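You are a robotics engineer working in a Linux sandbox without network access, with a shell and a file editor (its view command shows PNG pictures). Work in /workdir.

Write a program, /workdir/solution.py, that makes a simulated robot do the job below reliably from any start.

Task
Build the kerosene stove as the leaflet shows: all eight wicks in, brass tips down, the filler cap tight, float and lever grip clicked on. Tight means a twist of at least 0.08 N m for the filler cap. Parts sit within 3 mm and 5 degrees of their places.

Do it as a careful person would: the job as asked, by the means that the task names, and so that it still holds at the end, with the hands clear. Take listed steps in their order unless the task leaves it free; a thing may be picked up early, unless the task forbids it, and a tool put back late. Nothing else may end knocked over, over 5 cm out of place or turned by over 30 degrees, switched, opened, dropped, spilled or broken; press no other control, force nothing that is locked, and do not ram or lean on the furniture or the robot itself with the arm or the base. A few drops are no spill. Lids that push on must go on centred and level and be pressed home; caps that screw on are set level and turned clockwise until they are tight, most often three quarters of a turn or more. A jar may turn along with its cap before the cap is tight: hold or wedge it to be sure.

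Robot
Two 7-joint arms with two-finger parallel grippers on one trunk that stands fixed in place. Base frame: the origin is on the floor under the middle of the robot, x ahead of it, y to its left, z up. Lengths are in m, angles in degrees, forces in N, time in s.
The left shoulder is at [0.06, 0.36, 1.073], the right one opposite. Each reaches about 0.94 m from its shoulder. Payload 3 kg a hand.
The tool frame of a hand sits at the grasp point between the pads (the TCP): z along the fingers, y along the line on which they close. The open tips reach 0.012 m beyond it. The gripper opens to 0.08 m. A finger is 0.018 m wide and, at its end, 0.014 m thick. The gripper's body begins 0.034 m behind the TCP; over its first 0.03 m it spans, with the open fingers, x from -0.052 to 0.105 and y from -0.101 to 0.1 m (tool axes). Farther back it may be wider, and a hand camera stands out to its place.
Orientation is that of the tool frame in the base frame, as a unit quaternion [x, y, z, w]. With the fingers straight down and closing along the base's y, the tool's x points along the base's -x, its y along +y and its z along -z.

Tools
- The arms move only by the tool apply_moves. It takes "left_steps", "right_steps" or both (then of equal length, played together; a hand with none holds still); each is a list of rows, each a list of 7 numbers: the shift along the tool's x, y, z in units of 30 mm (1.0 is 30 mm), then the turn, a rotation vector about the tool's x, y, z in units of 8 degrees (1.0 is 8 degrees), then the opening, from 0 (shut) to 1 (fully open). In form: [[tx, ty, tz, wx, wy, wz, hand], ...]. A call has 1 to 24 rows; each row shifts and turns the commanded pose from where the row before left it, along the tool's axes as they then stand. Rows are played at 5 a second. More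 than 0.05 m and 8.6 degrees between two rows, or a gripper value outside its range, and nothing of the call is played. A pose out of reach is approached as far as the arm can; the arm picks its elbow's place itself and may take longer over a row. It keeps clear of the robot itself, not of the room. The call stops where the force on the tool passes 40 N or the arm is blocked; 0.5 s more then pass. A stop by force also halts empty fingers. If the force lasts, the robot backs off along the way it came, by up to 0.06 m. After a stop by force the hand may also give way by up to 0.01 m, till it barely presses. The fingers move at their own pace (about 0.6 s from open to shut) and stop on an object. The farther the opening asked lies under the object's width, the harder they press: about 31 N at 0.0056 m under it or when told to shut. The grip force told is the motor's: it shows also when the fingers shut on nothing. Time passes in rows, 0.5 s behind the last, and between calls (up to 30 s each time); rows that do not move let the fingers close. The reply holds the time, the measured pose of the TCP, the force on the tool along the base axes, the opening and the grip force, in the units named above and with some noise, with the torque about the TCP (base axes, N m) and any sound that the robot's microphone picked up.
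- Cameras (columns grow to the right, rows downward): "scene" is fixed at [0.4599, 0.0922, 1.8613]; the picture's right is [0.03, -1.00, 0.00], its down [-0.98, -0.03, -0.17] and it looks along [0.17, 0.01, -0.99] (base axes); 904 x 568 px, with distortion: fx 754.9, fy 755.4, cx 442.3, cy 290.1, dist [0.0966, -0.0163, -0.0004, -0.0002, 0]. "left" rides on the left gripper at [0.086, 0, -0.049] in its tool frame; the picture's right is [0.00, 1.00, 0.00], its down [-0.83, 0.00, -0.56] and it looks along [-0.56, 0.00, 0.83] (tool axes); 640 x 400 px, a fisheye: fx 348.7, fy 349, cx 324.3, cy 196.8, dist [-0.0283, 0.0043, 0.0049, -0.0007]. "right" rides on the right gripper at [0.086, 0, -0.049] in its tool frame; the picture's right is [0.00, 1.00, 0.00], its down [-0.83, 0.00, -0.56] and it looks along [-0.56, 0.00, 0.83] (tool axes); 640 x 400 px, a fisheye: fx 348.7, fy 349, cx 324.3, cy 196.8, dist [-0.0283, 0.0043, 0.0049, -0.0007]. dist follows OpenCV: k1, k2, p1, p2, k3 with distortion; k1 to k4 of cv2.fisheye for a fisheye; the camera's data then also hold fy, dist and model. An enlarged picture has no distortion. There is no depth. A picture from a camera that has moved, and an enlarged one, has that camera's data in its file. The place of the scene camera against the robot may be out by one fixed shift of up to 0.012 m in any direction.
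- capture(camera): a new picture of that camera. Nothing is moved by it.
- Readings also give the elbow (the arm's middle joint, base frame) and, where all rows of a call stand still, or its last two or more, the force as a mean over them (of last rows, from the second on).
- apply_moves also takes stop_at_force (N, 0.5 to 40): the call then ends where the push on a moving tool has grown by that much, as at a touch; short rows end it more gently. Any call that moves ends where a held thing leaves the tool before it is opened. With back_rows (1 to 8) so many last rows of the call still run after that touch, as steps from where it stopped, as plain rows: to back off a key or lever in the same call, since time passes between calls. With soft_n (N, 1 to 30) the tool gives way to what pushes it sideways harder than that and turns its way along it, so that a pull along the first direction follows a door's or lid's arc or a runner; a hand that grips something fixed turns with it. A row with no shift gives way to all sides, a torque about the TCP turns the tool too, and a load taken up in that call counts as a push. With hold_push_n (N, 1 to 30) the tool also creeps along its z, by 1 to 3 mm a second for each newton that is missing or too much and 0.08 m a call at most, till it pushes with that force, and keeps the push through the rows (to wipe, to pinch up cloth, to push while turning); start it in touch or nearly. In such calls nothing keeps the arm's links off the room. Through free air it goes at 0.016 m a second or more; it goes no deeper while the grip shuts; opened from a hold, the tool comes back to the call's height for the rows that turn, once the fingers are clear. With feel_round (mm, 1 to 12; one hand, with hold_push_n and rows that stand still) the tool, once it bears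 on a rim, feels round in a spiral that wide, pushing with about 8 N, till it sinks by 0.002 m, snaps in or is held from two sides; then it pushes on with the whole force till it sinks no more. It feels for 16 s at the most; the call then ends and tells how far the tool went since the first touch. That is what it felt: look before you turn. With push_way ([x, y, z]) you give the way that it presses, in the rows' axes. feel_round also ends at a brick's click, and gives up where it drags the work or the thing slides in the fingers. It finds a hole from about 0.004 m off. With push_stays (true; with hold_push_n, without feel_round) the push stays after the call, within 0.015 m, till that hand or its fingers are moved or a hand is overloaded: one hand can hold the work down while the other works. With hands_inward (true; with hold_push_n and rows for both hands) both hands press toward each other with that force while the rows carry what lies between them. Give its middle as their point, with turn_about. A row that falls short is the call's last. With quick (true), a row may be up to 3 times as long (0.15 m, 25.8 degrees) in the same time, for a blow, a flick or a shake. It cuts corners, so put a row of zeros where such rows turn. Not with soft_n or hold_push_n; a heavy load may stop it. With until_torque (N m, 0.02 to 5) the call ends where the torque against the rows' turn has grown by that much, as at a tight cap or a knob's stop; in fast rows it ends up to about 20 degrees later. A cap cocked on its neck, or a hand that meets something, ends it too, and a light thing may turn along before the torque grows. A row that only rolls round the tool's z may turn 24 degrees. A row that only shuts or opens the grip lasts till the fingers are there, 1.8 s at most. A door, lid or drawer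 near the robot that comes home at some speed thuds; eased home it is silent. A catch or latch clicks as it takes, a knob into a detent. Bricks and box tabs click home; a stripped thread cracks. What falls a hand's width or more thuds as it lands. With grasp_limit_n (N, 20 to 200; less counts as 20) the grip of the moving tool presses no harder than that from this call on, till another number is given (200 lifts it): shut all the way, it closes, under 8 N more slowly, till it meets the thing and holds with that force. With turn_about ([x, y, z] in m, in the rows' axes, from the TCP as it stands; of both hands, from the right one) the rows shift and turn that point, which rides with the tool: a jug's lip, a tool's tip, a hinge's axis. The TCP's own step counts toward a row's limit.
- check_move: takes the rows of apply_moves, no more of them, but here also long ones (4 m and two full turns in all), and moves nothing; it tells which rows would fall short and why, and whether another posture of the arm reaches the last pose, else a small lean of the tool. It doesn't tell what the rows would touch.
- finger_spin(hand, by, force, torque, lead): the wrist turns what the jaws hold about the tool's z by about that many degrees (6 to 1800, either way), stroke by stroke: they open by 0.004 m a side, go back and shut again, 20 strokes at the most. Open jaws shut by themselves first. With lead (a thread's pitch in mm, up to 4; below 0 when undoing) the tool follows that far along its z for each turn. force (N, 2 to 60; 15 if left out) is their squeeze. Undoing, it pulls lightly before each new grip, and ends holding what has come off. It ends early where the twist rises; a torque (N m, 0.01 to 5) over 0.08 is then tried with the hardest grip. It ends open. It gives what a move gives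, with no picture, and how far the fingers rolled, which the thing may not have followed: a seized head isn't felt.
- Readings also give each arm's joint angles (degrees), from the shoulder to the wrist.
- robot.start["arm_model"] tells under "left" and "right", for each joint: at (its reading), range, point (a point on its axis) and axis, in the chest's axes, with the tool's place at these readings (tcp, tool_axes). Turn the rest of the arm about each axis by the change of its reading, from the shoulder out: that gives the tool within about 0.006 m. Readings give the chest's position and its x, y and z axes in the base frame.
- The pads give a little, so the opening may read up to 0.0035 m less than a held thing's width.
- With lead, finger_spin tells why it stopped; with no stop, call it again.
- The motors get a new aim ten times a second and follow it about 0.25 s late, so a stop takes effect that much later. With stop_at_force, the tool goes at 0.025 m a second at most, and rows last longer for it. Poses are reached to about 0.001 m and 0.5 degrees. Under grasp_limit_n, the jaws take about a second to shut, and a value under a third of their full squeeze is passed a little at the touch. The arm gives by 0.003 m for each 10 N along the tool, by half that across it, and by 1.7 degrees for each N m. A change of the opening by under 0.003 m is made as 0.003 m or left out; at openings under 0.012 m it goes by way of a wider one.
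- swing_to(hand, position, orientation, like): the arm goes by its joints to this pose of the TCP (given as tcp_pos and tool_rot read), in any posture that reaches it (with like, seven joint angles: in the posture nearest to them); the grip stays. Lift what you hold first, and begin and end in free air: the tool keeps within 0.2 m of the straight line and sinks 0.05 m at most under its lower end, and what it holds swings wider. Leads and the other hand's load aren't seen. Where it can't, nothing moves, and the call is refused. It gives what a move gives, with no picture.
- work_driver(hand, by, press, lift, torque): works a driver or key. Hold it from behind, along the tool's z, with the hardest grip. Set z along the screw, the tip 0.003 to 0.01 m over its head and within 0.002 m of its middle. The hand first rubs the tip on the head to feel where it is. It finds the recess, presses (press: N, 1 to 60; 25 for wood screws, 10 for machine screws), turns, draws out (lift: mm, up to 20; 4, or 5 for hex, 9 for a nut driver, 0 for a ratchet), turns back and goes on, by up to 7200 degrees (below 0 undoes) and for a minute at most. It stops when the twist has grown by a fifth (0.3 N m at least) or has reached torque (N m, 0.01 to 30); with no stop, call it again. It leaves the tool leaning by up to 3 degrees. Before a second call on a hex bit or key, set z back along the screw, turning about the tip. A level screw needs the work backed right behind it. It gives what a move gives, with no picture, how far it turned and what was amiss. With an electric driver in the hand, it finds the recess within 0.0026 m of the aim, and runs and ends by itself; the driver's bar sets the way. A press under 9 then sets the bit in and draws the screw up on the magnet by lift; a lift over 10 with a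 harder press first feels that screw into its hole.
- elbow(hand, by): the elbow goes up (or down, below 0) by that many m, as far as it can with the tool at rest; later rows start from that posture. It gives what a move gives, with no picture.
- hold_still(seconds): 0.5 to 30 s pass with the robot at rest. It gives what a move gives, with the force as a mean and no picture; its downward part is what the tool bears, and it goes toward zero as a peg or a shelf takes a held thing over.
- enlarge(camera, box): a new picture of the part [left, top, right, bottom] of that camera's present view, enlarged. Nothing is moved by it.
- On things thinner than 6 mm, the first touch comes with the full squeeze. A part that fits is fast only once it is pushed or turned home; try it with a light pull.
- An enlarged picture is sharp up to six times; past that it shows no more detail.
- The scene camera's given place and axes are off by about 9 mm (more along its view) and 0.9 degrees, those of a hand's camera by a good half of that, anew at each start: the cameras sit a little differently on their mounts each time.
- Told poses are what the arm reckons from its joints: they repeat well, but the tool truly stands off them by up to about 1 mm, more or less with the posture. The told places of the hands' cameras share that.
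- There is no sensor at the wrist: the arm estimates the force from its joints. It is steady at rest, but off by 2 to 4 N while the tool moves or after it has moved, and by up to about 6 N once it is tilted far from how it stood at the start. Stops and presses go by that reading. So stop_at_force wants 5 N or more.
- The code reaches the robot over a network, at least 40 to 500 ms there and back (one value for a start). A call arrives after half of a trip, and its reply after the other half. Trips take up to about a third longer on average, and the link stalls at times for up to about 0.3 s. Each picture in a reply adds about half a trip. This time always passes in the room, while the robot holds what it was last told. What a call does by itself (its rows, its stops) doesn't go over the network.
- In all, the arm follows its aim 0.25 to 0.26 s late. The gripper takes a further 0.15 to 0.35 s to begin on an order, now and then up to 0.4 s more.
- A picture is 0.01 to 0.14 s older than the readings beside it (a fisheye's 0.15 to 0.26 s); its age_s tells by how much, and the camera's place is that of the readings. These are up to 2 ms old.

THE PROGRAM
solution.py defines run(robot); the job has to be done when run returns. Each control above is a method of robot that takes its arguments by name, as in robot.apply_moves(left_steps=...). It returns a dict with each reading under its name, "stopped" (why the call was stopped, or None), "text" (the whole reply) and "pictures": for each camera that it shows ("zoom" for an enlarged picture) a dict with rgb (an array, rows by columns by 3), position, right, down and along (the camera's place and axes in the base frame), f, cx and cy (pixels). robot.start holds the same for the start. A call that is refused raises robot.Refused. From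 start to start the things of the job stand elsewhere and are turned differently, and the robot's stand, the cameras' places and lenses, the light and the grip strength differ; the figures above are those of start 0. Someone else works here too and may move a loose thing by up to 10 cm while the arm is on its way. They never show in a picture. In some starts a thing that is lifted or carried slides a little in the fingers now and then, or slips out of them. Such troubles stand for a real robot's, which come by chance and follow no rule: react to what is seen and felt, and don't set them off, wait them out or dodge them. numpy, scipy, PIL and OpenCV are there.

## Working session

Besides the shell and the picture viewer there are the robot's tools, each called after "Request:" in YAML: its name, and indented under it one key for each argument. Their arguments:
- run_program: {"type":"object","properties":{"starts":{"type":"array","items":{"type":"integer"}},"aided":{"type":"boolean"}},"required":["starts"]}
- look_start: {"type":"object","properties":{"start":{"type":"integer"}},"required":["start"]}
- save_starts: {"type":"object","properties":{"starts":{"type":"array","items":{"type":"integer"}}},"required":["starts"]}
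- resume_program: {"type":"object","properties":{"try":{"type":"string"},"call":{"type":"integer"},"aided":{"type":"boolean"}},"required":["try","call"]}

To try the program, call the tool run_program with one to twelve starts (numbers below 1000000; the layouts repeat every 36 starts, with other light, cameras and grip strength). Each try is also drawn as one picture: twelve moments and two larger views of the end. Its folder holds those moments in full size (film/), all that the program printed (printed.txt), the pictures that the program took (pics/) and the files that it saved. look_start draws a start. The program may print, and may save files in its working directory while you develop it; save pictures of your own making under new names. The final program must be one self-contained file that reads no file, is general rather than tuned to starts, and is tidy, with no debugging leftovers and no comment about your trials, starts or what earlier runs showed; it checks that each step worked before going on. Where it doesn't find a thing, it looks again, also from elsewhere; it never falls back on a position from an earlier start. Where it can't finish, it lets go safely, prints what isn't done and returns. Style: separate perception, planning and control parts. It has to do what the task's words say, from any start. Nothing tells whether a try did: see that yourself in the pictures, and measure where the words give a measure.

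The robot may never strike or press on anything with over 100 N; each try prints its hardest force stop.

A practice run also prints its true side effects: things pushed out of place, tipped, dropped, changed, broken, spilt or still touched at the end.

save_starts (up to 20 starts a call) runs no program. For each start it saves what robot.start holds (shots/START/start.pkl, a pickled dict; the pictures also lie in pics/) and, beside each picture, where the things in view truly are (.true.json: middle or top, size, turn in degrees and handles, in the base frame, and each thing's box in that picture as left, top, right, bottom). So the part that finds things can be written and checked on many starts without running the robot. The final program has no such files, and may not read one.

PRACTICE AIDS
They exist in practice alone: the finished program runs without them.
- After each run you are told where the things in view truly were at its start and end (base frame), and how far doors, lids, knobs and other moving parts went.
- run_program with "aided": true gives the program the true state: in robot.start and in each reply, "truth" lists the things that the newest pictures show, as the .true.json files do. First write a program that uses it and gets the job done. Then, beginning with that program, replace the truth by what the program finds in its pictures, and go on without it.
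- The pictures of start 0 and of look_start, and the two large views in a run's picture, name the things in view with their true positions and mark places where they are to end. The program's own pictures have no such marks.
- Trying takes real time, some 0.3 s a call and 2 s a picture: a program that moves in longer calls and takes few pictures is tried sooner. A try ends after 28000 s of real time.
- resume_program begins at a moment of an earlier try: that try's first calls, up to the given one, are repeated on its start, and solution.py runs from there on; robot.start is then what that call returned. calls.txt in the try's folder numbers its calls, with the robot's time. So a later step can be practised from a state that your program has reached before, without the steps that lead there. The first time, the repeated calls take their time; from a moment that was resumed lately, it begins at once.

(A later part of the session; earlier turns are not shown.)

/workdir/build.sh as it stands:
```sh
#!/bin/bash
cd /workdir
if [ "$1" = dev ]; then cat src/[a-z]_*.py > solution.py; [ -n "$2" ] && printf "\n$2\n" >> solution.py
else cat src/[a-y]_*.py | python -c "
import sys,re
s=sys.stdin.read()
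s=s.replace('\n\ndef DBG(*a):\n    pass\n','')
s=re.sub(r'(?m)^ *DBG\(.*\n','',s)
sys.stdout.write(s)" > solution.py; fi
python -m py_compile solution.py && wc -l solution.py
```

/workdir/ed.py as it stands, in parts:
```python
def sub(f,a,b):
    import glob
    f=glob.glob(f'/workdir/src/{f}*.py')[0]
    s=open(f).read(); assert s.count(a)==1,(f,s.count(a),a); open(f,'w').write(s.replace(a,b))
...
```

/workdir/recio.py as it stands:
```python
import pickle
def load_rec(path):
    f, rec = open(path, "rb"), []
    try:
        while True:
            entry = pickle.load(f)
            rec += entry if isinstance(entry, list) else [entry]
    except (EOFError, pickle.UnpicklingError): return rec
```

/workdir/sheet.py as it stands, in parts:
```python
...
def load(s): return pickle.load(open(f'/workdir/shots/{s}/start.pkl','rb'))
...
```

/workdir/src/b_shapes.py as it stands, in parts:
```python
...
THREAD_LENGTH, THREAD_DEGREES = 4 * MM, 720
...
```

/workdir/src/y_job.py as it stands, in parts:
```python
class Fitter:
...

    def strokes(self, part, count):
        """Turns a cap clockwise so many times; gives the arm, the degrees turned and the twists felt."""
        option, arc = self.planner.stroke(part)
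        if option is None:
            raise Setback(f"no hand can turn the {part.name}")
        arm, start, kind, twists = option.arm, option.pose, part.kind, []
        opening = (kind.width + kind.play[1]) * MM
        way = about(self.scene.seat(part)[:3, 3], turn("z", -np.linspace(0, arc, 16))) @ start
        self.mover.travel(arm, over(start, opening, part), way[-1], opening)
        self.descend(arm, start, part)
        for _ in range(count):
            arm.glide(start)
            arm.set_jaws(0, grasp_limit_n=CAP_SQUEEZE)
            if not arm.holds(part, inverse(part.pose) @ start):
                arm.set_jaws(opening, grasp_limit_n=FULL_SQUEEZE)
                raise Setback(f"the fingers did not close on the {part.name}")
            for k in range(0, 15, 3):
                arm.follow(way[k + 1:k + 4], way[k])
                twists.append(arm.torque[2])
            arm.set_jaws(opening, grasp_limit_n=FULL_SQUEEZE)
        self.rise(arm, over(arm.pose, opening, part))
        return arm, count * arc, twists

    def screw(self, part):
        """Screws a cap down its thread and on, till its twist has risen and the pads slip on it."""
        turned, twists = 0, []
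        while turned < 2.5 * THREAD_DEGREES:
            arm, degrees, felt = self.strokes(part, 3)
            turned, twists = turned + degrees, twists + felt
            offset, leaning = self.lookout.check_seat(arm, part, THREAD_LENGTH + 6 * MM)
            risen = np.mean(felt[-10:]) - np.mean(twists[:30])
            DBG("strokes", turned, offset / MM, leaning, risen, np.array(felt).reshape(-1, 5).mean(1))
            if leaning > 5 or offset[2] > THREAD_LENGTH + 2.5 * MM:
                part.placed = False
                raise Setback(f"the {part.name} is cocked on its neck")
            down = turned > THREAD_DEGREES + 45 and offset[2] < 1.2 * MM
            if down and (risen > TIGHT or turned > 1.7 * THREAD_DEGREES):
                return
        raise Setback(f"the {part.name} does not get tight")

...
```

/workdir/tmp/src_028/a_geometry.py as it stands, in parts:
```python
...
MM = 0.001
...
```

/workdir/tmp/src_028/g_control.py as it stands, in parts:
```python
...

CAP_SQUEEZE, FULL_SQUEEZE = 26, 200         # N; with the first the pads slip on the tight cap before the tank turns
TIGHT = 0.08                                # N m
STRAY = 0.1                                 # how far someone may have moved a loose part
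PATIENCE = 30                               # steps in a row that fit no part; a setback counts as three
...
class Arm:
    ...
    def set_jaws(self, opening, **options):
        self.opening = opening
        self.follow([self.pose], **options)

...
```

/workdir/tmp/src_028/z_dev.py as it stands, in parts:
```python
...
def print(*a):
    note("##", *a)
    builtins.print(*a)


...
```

```bash
cd /workdir && ./build.sh && d=$(ls -d runs/* | tail -1) && echo $d && grep -v '^ ' $d/log.txt | cut -c1-700
```

```text
2197 solution.py
runs/030_start218
X tank ([1.0, 1.7, 0.0], -0.4, 0.4)
X grip None [0.08, -0.01, 0.13, 0.16, -0.09] held [-0.12, -0.12, -0.12, -0.12] open [-0.12, -0.13, -0.13, -0.12] tank ([0.9, 1.8, 0.0], -0.3, 0.47)
X grip 20 [0.11, 0.19, 0.2, 0.11, 0.15] held [0.12, 0.12, 0.12, 0.12] open [0.11, 0.1, 0.11, 0.1] tank ([0.9, 1.7, 0.0], -0.6, 0.46)
X grip 26 [0.03, 0.2, 0.3, 0.18, 0.17] held [0.14, 0.14, 0.14, 0.14] open [0.13, 0.13, 0.13, 0.13] tank ([0.9, 1.8, 0.0], -0.7, 0.46)
X grip 32 [0.13, 0.25, 0.51, 0.24, 0.07] held [0.06, 0.05, 0.04, 0.04] open [0.03, 0.02, 0.03, 0.03] tank ([0.8, 1.7, 0.0], -0.6, 0.46)
X grip 200 [0.16, 0.28, 0.53, 0.37, 0.09] held [0.06, 0.06, 0.05, 0.06] open [0.03, 0.03, 0.03, 0.04] tank ([0.8, 1.7, 0.0], -0.5, 0.47)
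X until None 0.1 yaw -10.2 0.04 False
X until None 0.15 yaw -10.2 0.07 False
X until None 0.2 yaw -2.2 0.21 stopped in row 17 (left hand): the torque grew by the amount asked; the commanded pose is now the measured one
X until None 0.3 yaw -10.2 -0.03 False
X until None 0.4 yaw -10.1 0.14 False
X until None 0.6 yaw -10.3 0.05 False
X until 26 0.1 yaw 29.3 -0.02 stopped in row 2 (left hand): the torque grew by the amount asked; the commanded pose is now the measured one
X until 26 0.15 yaw 23.7 0.02 stopped in row 5 (left hand): the torque grew by the amount asked; the commanded pose is now the measured one
X until 26 0.2 yaw 27.7 -0.01 stopped in row 3 (left hand): the torque grew by the amount asked; the commanded pose is now the measured one
X until 26 0.3 yaw -9.5 0.07 False
X until 26 0.4 yaw -10.1 0.05 False
X until 26 0.6 yaw -10.0 0.04 False
X tank ([0.9, 1.5, 0.0], -0.7, 0.46)
X spin 0.08 t: 1364.6 | left_tcp_pos: [0.6562, -0.0786, 0.824] | left_tool_rot: [1.0, -0.001, 0.001, 0.003] | left_wrist_force: [-0.7, -0.5, 1.6] | left_mean force: [-0.68, -0.51, 1.68] | left_torque: [0.22, -0.22, 0.06] | left_gripper_width: 0.045 | left_gripper_force: 0.0 | left_joint angles: [15.4, 56.3, 29.4, 75.6, -29.6,  63.3, -100.6] | right_elbow: [-0.0172, -0.3231, 1.3879] | chest position: [-0.0001, 0.0001, 1.073] | chest axes: [[1.0, 0.0, 0.0], [0.0, 1.0, 0.0], [0.0, 0.0, 1.0]] | fingers rolled: 1.0 | strokes: 2 | stopped: the twist at the wrist rose to the torque asked for yaw -0.11424683320596692 tank ([0.8, 1.6, 0.0], -0.4, 0.45)
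X spin 0.15 t: 1380.1 | left_tcp_pos: [0.6559, -0.0787, 0.8241] | left_tool_rot: [0.995, -0.098, -0.001, -0.001] | left_wrist_force: [-0.5, 1.8, -0.2] | left_mean force: [-0.41, 1.71, -0.16] | left_torque: [-0.16, -0.05, 0.11] | left_gripper_width: 0.0447 | left_gripper_force: 0.1 | left_joint angles: [14.6, 57.1, 31.0, 75.0,  63.3, -100.6] | right_elbow: [-0.0172, -0.3231, 1.3879] | chest position: [-0.0001, 0.0001, 1.073] | chest axes: [[1.0, 0.0, 0.0], [0.0, 1.0, 0.0], [0.0, 0.0, 1.0]] | fingers rolled: 0.0 | strokes: 2 | stopped: the twist at the wrist rose to the torque asked for yaw -11.250007749972548 tank ([0.9, 1.6, 0.0], -0.7, 0.47)
X spin 0.3 t: 1387.6 | left_tcp_pos: [0.6559, -0.0786, 0.8239] | left_tool_rot: [0.996, -0.09, 0.001, 0.001] | left_wrist_force: [0.4, -0.5, 0.5] | left_mean force: [0.3, -0.49, 0.46] | left_torque: [0.12, 0.03, 0.08] | left_gripper_width: 0.0447 | left_gripper_force: 0.0 | left_joint angles: [14.5, 56.9, 30.8, 75.4, -31.2, 5 : 0.1 | right_joint angles: [-25.8, -29.8, -0.1, 147.8, 31.5, 63.3, -100.6] | right_elbow: [-0.0172, -0.3231, 1.3879] | chest position: [-0.0001, 0.0001, 1.073] | chest axes: [[1.0, 0.0, 0.0], [0.0, 1.0, 0.0], [0.0, 0.0, 1.0]] | fingers rolled: 10.0 | strokes: 1 yaw -10.32650090639138 tank ([0.8, 1.5, 0.0], -0.5, 0.47)
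X spin 0.5 t: 1395.2 | left_tcp_pos: [0.6564, -0.0789, 0.8242] | left_tool_rot: [0.996, -0.089, 0.001, 0.0] | left_wrist_force: [-0.2, 1.1, 0.6] | left_mean force: [-0.24, 1.11, 0.57] | left_torque: [-0.02, -0.15, 0.07] | left_gripper_width: 0.0447 | left_gripper_force: 0.0 | left_joint angles: [14.7, 56.9, 30.7, 75.2, -31.1, : 0.0 | right_joint angles: [-25.8, -29.8, -0.1, 147.8, 31.5, 63.3, -100.6] | right_elbow: [-0.0172, -0.3231, 1.3879] | chest position: [-0.0001, 0.0001, 1.073] | chest axes: [[1.0, 0.0, 0.0], [0.0, 1.0, 0.0], [0.0, 0.0, 1.0]] | fingers rolled: 10.0 | strokes: 1 yaw -10.212493600224741 tank ([0.8, 1.5, 0.0], -0.6, 0.46)
```

```bash
cd /workdir && python - <<'E'
from recio import load_rec
import numpy as np,glob,pickle
def show(run, first=0):
    f=open(f'runs/{run}/rec.pkl','rb'); i=-1; last=None; out=[]
    while True:
        try: e=pickle.load(f)
        except EOFError: break
        i+=1
        name,kw,r=e
        if i<first or not isinstance(r,dict) or name!='enlarge': continue
        t={x['name']:x for x in r.get('truth') or []}
        if 'filler cap' in t and t['filler cap']['centre'][2]>0.8 and t['filler cap']['centre'][2]<0.82:
            c=t['filler cap']; key=[k for k in c if 'turn' in k or 'yaw' in k][0]
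            now=(c[key], t.get('lever grip',{}).get(key))
            if last is None or now[0]!=last[0]: out.append((i,*now))
            last=now
    print(run,out)
    return c
print(show('030_start218',600))
for s in (218,221,220,216,217,222,225,227,232,234,242,249): show(f'028_start{s}')
E
```

```text
030_start218 [(616, -90.0, 152.0), (746, -83.0, 151.0), (749, -88.0, 151.0)]
{'name': 'filler cap', 'centre': [0.656, -0.078, 0.811], 'size': [0.03, 0.03, 0.014], 'yaw': -88.0, 'tilt': 0, 'foot_top_z': [0.804, 0.818]}
028_start218 [(351, -89.0, 152.0), (390, 85.0, 152.0), (429, -96.0, 152.0), (468, 83.0, 152.0), (507, -90.0, 152.0)]
028_start221 [(276, 74.0, -146.0), (315, -105.0, -146.0), (354, 74.0, -146.0), (393, -105.0, -146.0), (432, 75.0, -146.0), (471, 74.0, -146.0)]
028_start220 [(307, 87.0, -135.0), (346, -93.0, -135.0), (385, 86.0, -135.0), (424, -95.0, -135.0), (463, 87.0, -135.0), (541, 86.0, -135.0)]
028_start216 [(268, 63.0, 62.0), (308, -117.0, 62.0), (348, 63.0, 62.0), (387, -116.0, 61.0), (426, 65.0, 62.0), (465, 63.0, 61.0)]
028_start217 [(310, 107.0, -155.0), (350, -74.0, -155.0), (390, 105.0, -155.0), (429, -75.0, -155.0), (468, 107.0, -155.0)]
028_start222 [(306, 32.0, 148.0), (345, -147.0, 148.0), (384, 78.0, 149.0), (423, -102.0, 148.0), (462, 78.0, 148.0), (501, 32.0, 148.0)]
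028_start225 [(225, 52.0, 69.0), (264, -130.0, 69.0), (303, 48.0, 69.0), (342, -133.0, 69.0), (381, 52.0, 69.0)]
028_start227 [(312, -172.0, -45.0), (351, 9.0, -45.0), (390, -169.0, -45.0), (429, 12.0, -45.0), (468, -168.0, -45.0), (507, 154.0, -45.0)]
028_start232 [(232, -108.0, 107.0), (271, 74.0, 107.0), (310, -105.0, 107.0), (349, 75.0, 107.0), (388, -105.0, 106.0), (427, -109.0, 106.0)]
028_start234 [(285, -75.0, 177.0), (324, 104.0, 176.0), (363, -76.0, 176.0), (402, 104.0, 176.0), (441, -74.0, 176.0), (480, -76.0, 176.0)]
028_start242 [(293, 129.0, 112.0), (332, -49.0, 112.0), (371, 132.0, 112.0), (410, -47.0, 112.0), (449, 136.0, 112.0), (488, 129.0, 112.0)]
028_start249 [(372, -43.0, -159.0), (411, 136.0, -159.0), (450, -44.0, -159.0), (489, 136.0, -159.0), (528, -43.0, -159.0)]
```

```bash
cd /workdir && python - <<'E'
from ed import *
sub('g','''CAP_SQUEEZE, FULL_SQUEEZE = 26, 200         # N; with the first the pads slip on the tight cap before the tank turns
TIGHT = 0.08                                # N m
''','''CAP_SQUEEZES = (26, 34, 34)                 # N; so low that the pads slip on the tight cap before the tank turns
FULL_SQUEEZE = 200
TIGHT = 0.13                                # N m: the twist asked for, and a margin for the reading's noise
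''')
sub('y','def strokes(self, part, count):','def strokes(self, part, count, squeeze):')
sub('y','arm.set_jaws(0, grasp_limit_n=CAP_SQUEEZE)','arm.set_jaws(0, grasp_limit_n=squeeze)')
sub('y','''        """Screws a cap down its thread and on, till its twist has risen and the pads slip on it."""
        turned, twists = 0, []
''','''        """Screws a cap down its thread and on, till the pads slip on it; harder if the twist is then still low."""
        turned, twists, squeezes = 0, [], list(CAP_SQUEEZES)
''')
sub('y','self.strokes(part, 3)','self.strokes(part, 3, squeezes[0])')
sub('y','''            down = turned > THREAD_DEGREES + 45 and offset[2] < 1.2 * MM
            if down and (risen > TIGHT or turned > 1.7 * THREAD_DEGREES):
                return
''','''            if turned > THREAD_DEGREES + 45 and offset[2] < 1.2 * MM:
                squeezes.pop(0)
                if risen > (TIGHT if squeezes else TIGHT / 2):
                    return
                if not squeezes:
                    break
''')
E
grep -n -A22 'def screw' src/y_job.py
```

```text
153:    def screw(self, part):
154-        """Screws a cap down its thread and on, till the pads slip on it; harder if the twist is then still low."""
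155-        turned, twists, squeezes = 0, [], list(CAP_SQUEEZES)
156-        while turned < 2.5 * THREAD_DEGREES:
157-            arm, degrees, felt = self.strokes(part, 3, squeezes[0])
158-            turned, twists = turned + degrees, twists + felt
159-            offset, leaning = self.lookout.check_seat(arm, part, THREAD_LENGTH + 6 * MM)
160-            risen = np.mean(felt[-10:]) - np.mean(twists[:30])
161-            DBG("strokes", turned, offset / MM, leaning, risen, np.array(felt).reshape(-1, 5).mean(1))
162-            if leaning > 5 or offset[2] > THREAD_LENGTH + 2.5 * MM:
163-                part.placed = False
164-                raise Setback(f"the {part.name} is cocked on its neck")
165-            if turned > THREAD_DEGREES + 45 and offset[2] < 1.2 * MM:
166-                squeezes.pop(0)
167-                if risen > (TIGHT if squeezes else TIGHT / 2):
168-                    return
169-                if not squeezes:
170-                    break
171-        raise Setback(f"the {part.name} does not get tight")
172-
173-    def shove(self, move):
174-        """Pushes a part along the mat with a fingertip."""
175-        arm, part = move.arm, move.part
```

```bash
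cd /workdir && python - <<'E'
from ed import *
sub('y','''                if risen > (TIGHT if squeezes else TIGHT / 2):
                    return
                if not squeezes:
                    break
''','''                if risen > TIGHT or not squeezes:
                    return
''')
E
./build.sh && sed -n 1,60p solution.py && cat src/a_geometry.py | sed -n 60,311p
```

```text
2199 solution.py
"""Builds the eight-wick kerosene stove with two arms, by the hand cameras and by touch.

The file has five parts: geometry, the shapes of the things, perception, planning and control.
Lengths are in metres unless a name or a note says millimetres. A pose is a 4 x 4 matrix; the
pose of a part has its origin in the middle of the part's foot and its z along the part's axis.
"""
from collections import namedtuple
from contextlib import suppress
from dataclasses import dataclass

import cv2
import numpy as np
from scipy.optimize import least_squares
from scipy.spatial import KDTree
from scipy.spatial.transform import Rotation

MM = 0.001
UP = np.array([0.0, 0.0, 1.0])
HANDS = ("left", "right")
SLACK = 0.6 * MM        # a point on a solid's face is not hidden by so little of it


# ======================================================================================
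# Geometry
# ======================================================================================

def unit(v):
    return v / np.maximum(np.linalg.norm(v, axis=-1, keepdims=True), 1e-12)


def frame(rotation=np.eye(3), position=(0, 0, 0)):
    """A pose, or a stack of poses, from rotations and positions."""
    rotation, position = np.asarray(rotation, float), np.asarray(position, float)
    pose = np.zeros(np.broadcast_shapes(rotation.shape[:-2], position.shape[:-1]) + (4, 4))
    pose[..., :3, :3], pose[..., :3, 3], pose[..., 3, 3] = rotation, position, 1
    return pose


def shift(x=0.0, y=0.0, z=0.0):
    return frame(position=np.stack(np.broadcast_arrays(x, y, z), -1))


def turn(axis, degrees):
    """The turn, or a stack of turns, about the axis "x", "y" or "z"."""
    vectors = np.radians(np.asarray(degrees, float))[..., None] * np.eye(3)["xyz".index(axis)]
    return frame(Rotation.from_rotvec(vectors.reshape(-1, 3)).as_matrix().reshape(vectors.shape + (3,)))


def twist(six):
    """The pose for a shift and a rotation vector."""
    six = np.asarray(six, float)
    return frame(Rotation.from_rotvec(six[..., 3:]).as_matrix(), six[..., :3])


def untwist(pose):
    return np.concatenate([pose[..., :3, 3], Rotation.from_matrix(pose[..., :3, :3]).as_rotvec()], -1)


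def inverse(pose):
    return np.linalg.inv(pose)
    return np.linalg.inv(pose)


def carry(pose, points):
    """Points given in the frame of a pose (or of a stack of poses), in the frame outside it."""
    points = np.asarray(points, float)
    if points.ndim == 1:
        return pose[..., :3, :3] @ points + pose[..., :3, 3]
    return points @ np.swapaxes(pose[..., :3, :3], -1, -2) + pose[..., None, :3, 3]


def with_axis(position, axis):
    """A pose with its z along the axis and its y level."""
    axis = unit(np.asarray(axis, float))
    side = np.cross(UP, axis)
    side = unit(side) if np.linalg.norm(side) > 1e-4 else np.array([0.0, 1.0, 0.0])
    return frame(np.stack([np.cross(side, axis), side, axis], 1), position)


def polar(radius, degrees):
    return radius * np.cos(np.radians(degrees)), radius * np.sin(np.radians(degrees))


def direction(tilt, yaw):
    """The unit vector that leans from the vertical by `tilt` toward the heading `yaw`."""
    up, out = polar(1, tilt)
    return np.stack([*polar(out, yaw), up], -1)


def angle_between(a, b):
    return np.degrees(np.arccos(np.clip(np.sum(unit(a) * unit(b), -1), -1, 1)))


def lean(pose):
    """By how many degrees the z of a pose leans from the vertical."""
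    return angle_between(pose[..., :3, 2], UP)


def heading(pose):
    return np.degrees(np.arctan2(pose[..., 1, 0], pose[..., 0, 0]))


def wrapped(degrees):
    return (degrees + 180) % 360 - 180


def raised(pose, by):
    return shift(z=by) @ pose


def hand_down(yaw, tilt):
    """The tool's turn with its camera toward the heading `yaw` and its fingers leaning that way by `tilt`."""
    return turn("z", yaw) @ turn("y", -np.asarray(tilt)) @ turn("x", 180)


def grid(*axes):
    """Every combination of the values, one array for each axis."""
    return [a.ravel() for a in np.meshgrid(*axes, indexing="ij")]


def batches(count, size):
    return [slice(first, first + size) for first in range(0, count, size)]


def spread(points, apart, count):
    """The numbers of the first points that keep apart from one another."""
    chosen = []
    for k, point in enumerate(points):
        if len(chosen) < count and all(np.linalg.norm(point - points[other]) > apart for other in chosen):
            chosen.append(k)
    return np.array(chosen, int)


class Turned:
    """A turned solid: a closed outline of (radius, height) in mm, anticlockwise, about an upright axis.

    The corners named in `faint` make no edge that a camera could rely on, the `blunt` ones only
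    where they bound the solid's image."""

    def __init__(self, outline, at=(0, 0), faint=(), blunt=(), clear=False):
        self.corners = np.array(outline, float) * MM
        self.at = np.array([*at, 0]) * MM
        self.faint, self.blunt, self.clear = faint, blunt, clear
        self.sides = np.roll(self.corners, -1, 0) - self.corners
        self.normals = unit(self.sides[:, ::-1] * [1, -1])
        self.radius = self.corners[:, 0].max()
        self.reach = np.hypot(*self.at[:2]) + self.radius
        self.foot, self.top = self.corners[:, 1].min(), self.corners[:, 1].max()

    def edges(self, eye, spacing):
        """Points and tangents of the rims and flanks that an eye sees if nothing is in between."""
        eye = eye - self.at
        reach, bearing = np.hypot(*eye[:2]), np.arctan2(eye[1], eye[0])
        points, tangents = [np.zeros((0, 3))], [np.zeros((0, 3))]
        for i, (r, z) in enumerate(self.corners):
            if r > 0 and i not in self.faint:
                a = np.linspace(0, 2 * np.pi, int(np.clip(2 * np.pi * r / spacing, 14, 150)), endpoint=False)
                before, after = [n[0] * (reach * np.cos(a - bearing) - r) + n[1] * (eye[2] - z) > 0
                                 for n in (self.normals[i - 1], self.normals[i])]
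                convex = self.sides[i - 1] @ self.normals[i] > 0
                a = a[before ^ after if i in self.blunt else before | after if convex else before & after]
                points.append(np.stack([r * np.cos(a), r * np.sin(a), z + 0 * a], 1))
                tangents.append(np.stack([-np.sin(a), np.cos(a), 0 * a], 1))
            (out, rise), (dr, dz) = self.normals[i], self.sides[i]
            if out > 0.2 and r + dr > 0 and abs(r - rise * (eye[2] - z) / out) < reach:
                flank = np.arccos((r - rise * (eye[2] - z) / out) / reach)
                count = int(np.clip(round(np.hypot(dr, dz) / spacing), 1, 40))
                along = (np.arange(count)[:, None] + 0.5) / count
                for a in (bearing - flank, bearing + flank):
                    line = np.array([dr * np.cos(a), dr * np.sin(a), dz])
                    points.append([r * np.cos(a), r * np.sin(a), z] + along * line)
                    tangents.append(np.tile(unit(line), (count, 1)))
        return np.vstack(points) + self.at, np.vstack(tangents)

    def hides(self, points, eye):
        """Which points lie behind this solid as seen from the eye."""
        hidden = np.zeros(len(points), bool)
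        if self.clear:
            return hidden
        start, way = points - self.at, unit(eye - points)
        middle = np.array([0, 0, (self.foot + self.top) / 2])
        near = np.linalg.norm(np.cross(middle - start, way), axis=1) < np.hypot(self.radius, middle[2] - self.foot)
        start, way, far = start[near, None], way[near, None], np.linalg.norm(eye - points[near], axis=1)[:, None]
        (r, z), (dr, dz) = self.corners.T, self.sides.T
        flat = np.abs(dz) < 1e-6
        with np.errstate(divide="ignore", invalid="ignore"):
            t = (z - start[..., 2]) / way[..., 2]
            share = (np.linalg.norm(start[..., :2] + t[..., None] * way[..., :2], axis=-1) - r) / dr
            hit = flat & (t > SLACK) & (t < far) & (share >= 0) & (share <= 1)
            base, slope = r + dr / dz * (start[..., 2] - z), dr / dz * way[..., 2]
            a = np.sum(way[..., :2] ** 2, -1) - slope ** 2
            b = np.sum(way[..., :2] * start[..., :2], -1) - base * slope
            root = np.sqrt(b ** 2 - a * (np.sum(start[..., :2] ** 2, -1) - base ** 2))
            for t in ((-b - root) / a, (-b + root) / a):
                share = (start[..., 2] + t * way[..., 2] - z) / dz
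                hit |= ~flat & (t > SLACK) & (t < far) & (share >= 0) & (share <= 1)
        hidden[near] = hit.any(1)
        return hidden

    def skin(self, spacing):
        """Points all over the solid."""
        points = []
        for corner, side in zip(self.corners, self.sides):
            for share in np.linspace(0, 1, int(np.hypot(*side) / spacing) + 1, endpoint=False):
                r, z = corner + share * side
                a = np.linspace(0, 360, int(2 * np.pi * r / spacing) + 6, endpoint=False)
                points.append(np.stack([*polar(r, a), z + 0 * a], 1))
        return np.vstack(points) + self.at

    def pillars(self):
        """A pillar (see Shape.pillars) under each side that faces up."""
        ends = np.stack([self.corners, self.corners + self.sides], 1)[self.normals[:, 1] > 0.1]
        return [(*self.at[:2], 0, 0, 0, *sorted(e[:, 0]), e[:, 1].max()) for e in ends]


class Block:
    """A box by its ranges in mm along x, y and z, turned by `yaw` about the thing's axis and `pitch` about its y."""

    def __init__(self, xs, ys, zs, yaw=0, pitch=0):
        ranges = np.sort(np.array([xs, ys, zs], float)) * MM
        self.pose = turn("z", yaw) @ frame(position=ranges.mean(1)) @ turn("y", pitch)
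        self.half = (ranges[:, 1] - ranges[:, 0]) / 2
        self.reach, self.top = np.hypot(*np.abs(ranges[:2]).max(1)), ranges[2, 1]

    def edges(self, eye, spacing):
        """Points and tangents of the edges of those faces that are turned toward an eye."""
        eye = carry(inverse(self.pose), eye)
        points, tangents = [np.zeros((0, 3))], [np.zeros((0, 3))]
        for k, a, b in zip(*grid(range(3), (-1, 1), (-1, 1))):
            i, j = (k + 1) % 3, (k + 2) % 3
            if a * eye[i] > self.half[i] or b * eye[j] > self.half[j]:
                count = int(np.clip(2 * self.half[k] / spacing, 1, 80))
                line = np.zeros((count, 3))
                line[:, i], line[:, j], line[:, k] = a, b, (2 * np.arange(count) + 1) / count - 1
                points.append(line * self.half)
                tangents.append(np.tile(self.pose[:3, k], (count, 1)))
        return carry(self.pose, np.vstack(points)), np.vstack(tangents)

    def hides(self, points, eye):
        back = inverse(self.pose)
        start, way = carry(back, points), carry(back, eye) - carry(back, points)
        far = np.linalg.norm(way, axis=1)
        with np.errstate(divide="ignore", invalid="ignore"):
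            t = np.stack([(side * self.half - start) / unit(way) for side in (-1, 1)])
        return np.minimum(t.max(0).min(1), far) > np.maximum(t.min(0).max(1), 0) + SLACK

    def skin(self, spacing):
        cells = np.stack(grid(*[np.linspace(-1, 1, int(2 * h / spacing) + 2) for h in self.half]), 1)
        return carry(self.pose, cells[np.abs(cells).max(1) == 1] * self.half)

    def pillars(self):
        return [(*self.pose[:2, 3], heading(self.pose), *self.half[:2], 0, 0, self.top)]


class Wire:
    """A straight edge between two points (mm) that hides nothing."""

    def __init__(self, start, end):
        self.ends = np.array([start, end], float) * MM
        self.reach, self.top = np.hypot(*self.ends[:, :2].T).max(), self.ends[:, 2].max()

    def edges(self, eye, spacing):
        line = self.ends[1] - self.ends[0]
        count = int(np.linalg.norm(line) / spacing) + 1
        return self.ends[0] + np.outer((np.arange(count) + 0.5) / count, line), np.tile(unit(line), (count, 1))

    def hides(self, points, eye):
        return np.zeros(len(points), bool)


class Shape:
    """A thing made of solids.

    `tint` weighs brightness, redness and yellowness by how well they show the thing's edges."""

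    def __init__(self, solids, tint=(1.0, 1.0, 1.0)):
        self.solids, self.tint = solids, tint
        self.radius = max(s.reach for s in solids)
        self.height = max(s.top for s in solids)
        self.middle = np.array([0, 0, self.height / 2])
        self.size = np.hypot(self.radius, self.height / 2)

    def hides(self, points, eye):
        hidden = np.zeros(len(points), bool)
        for solid in self.solids:
            hidden |= solid.hides(points, eye)
        return hidden

    def edges(self, eye, spacing):
        points, tangents = (np.vstack(p) for p in zip(*[s.edges(eye, spacing) for s in self.solids]))
        seen = ~self.hides(points, eye)
        return points[seen], tangents[seen]

    def skin(self, spacing=5 * MM):
        """Points all over the thing."""
        return np.vstack([s.skin(spacing) for s in self.solids])

    def pillars(self, pose):
        """The thing as upright pillars that reach down to the floor.

        A pillar is a ring round a rectangle: x, y, heading, half length, half width, the ring's
        inner and outer distance from the rectangle, and its top."""
        if lean(pose) > 10:
            level = turn("z", np.degrees(np.arctan2(pose[1, 2], pose[0, 2])))
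            skins = [carry(inverse(level) @ pose, s.skin(self.size / 4)) for s in self.solids]
            return np.array([[*carry(level, (s.min(0) + s.max(0)) / 2)[:2], heading(level),
                              *np.ptp(s, axis=0)[:2] / 2, 0, 0, s[:, 2].max()] for s in skins])
        rows = np.array([row for s in self.solids for row in s.pillars()], float)
        rows[:, [0, 1, 7]] = carry(pose, rows[:, [0, 1, 7]])
        rows[:, 2] += heading(pose)
        rows[:, 7] += np.sin(np.radians(lean(pose))) * (rows[:, 3] + rows[:, 6])
        return rows
```

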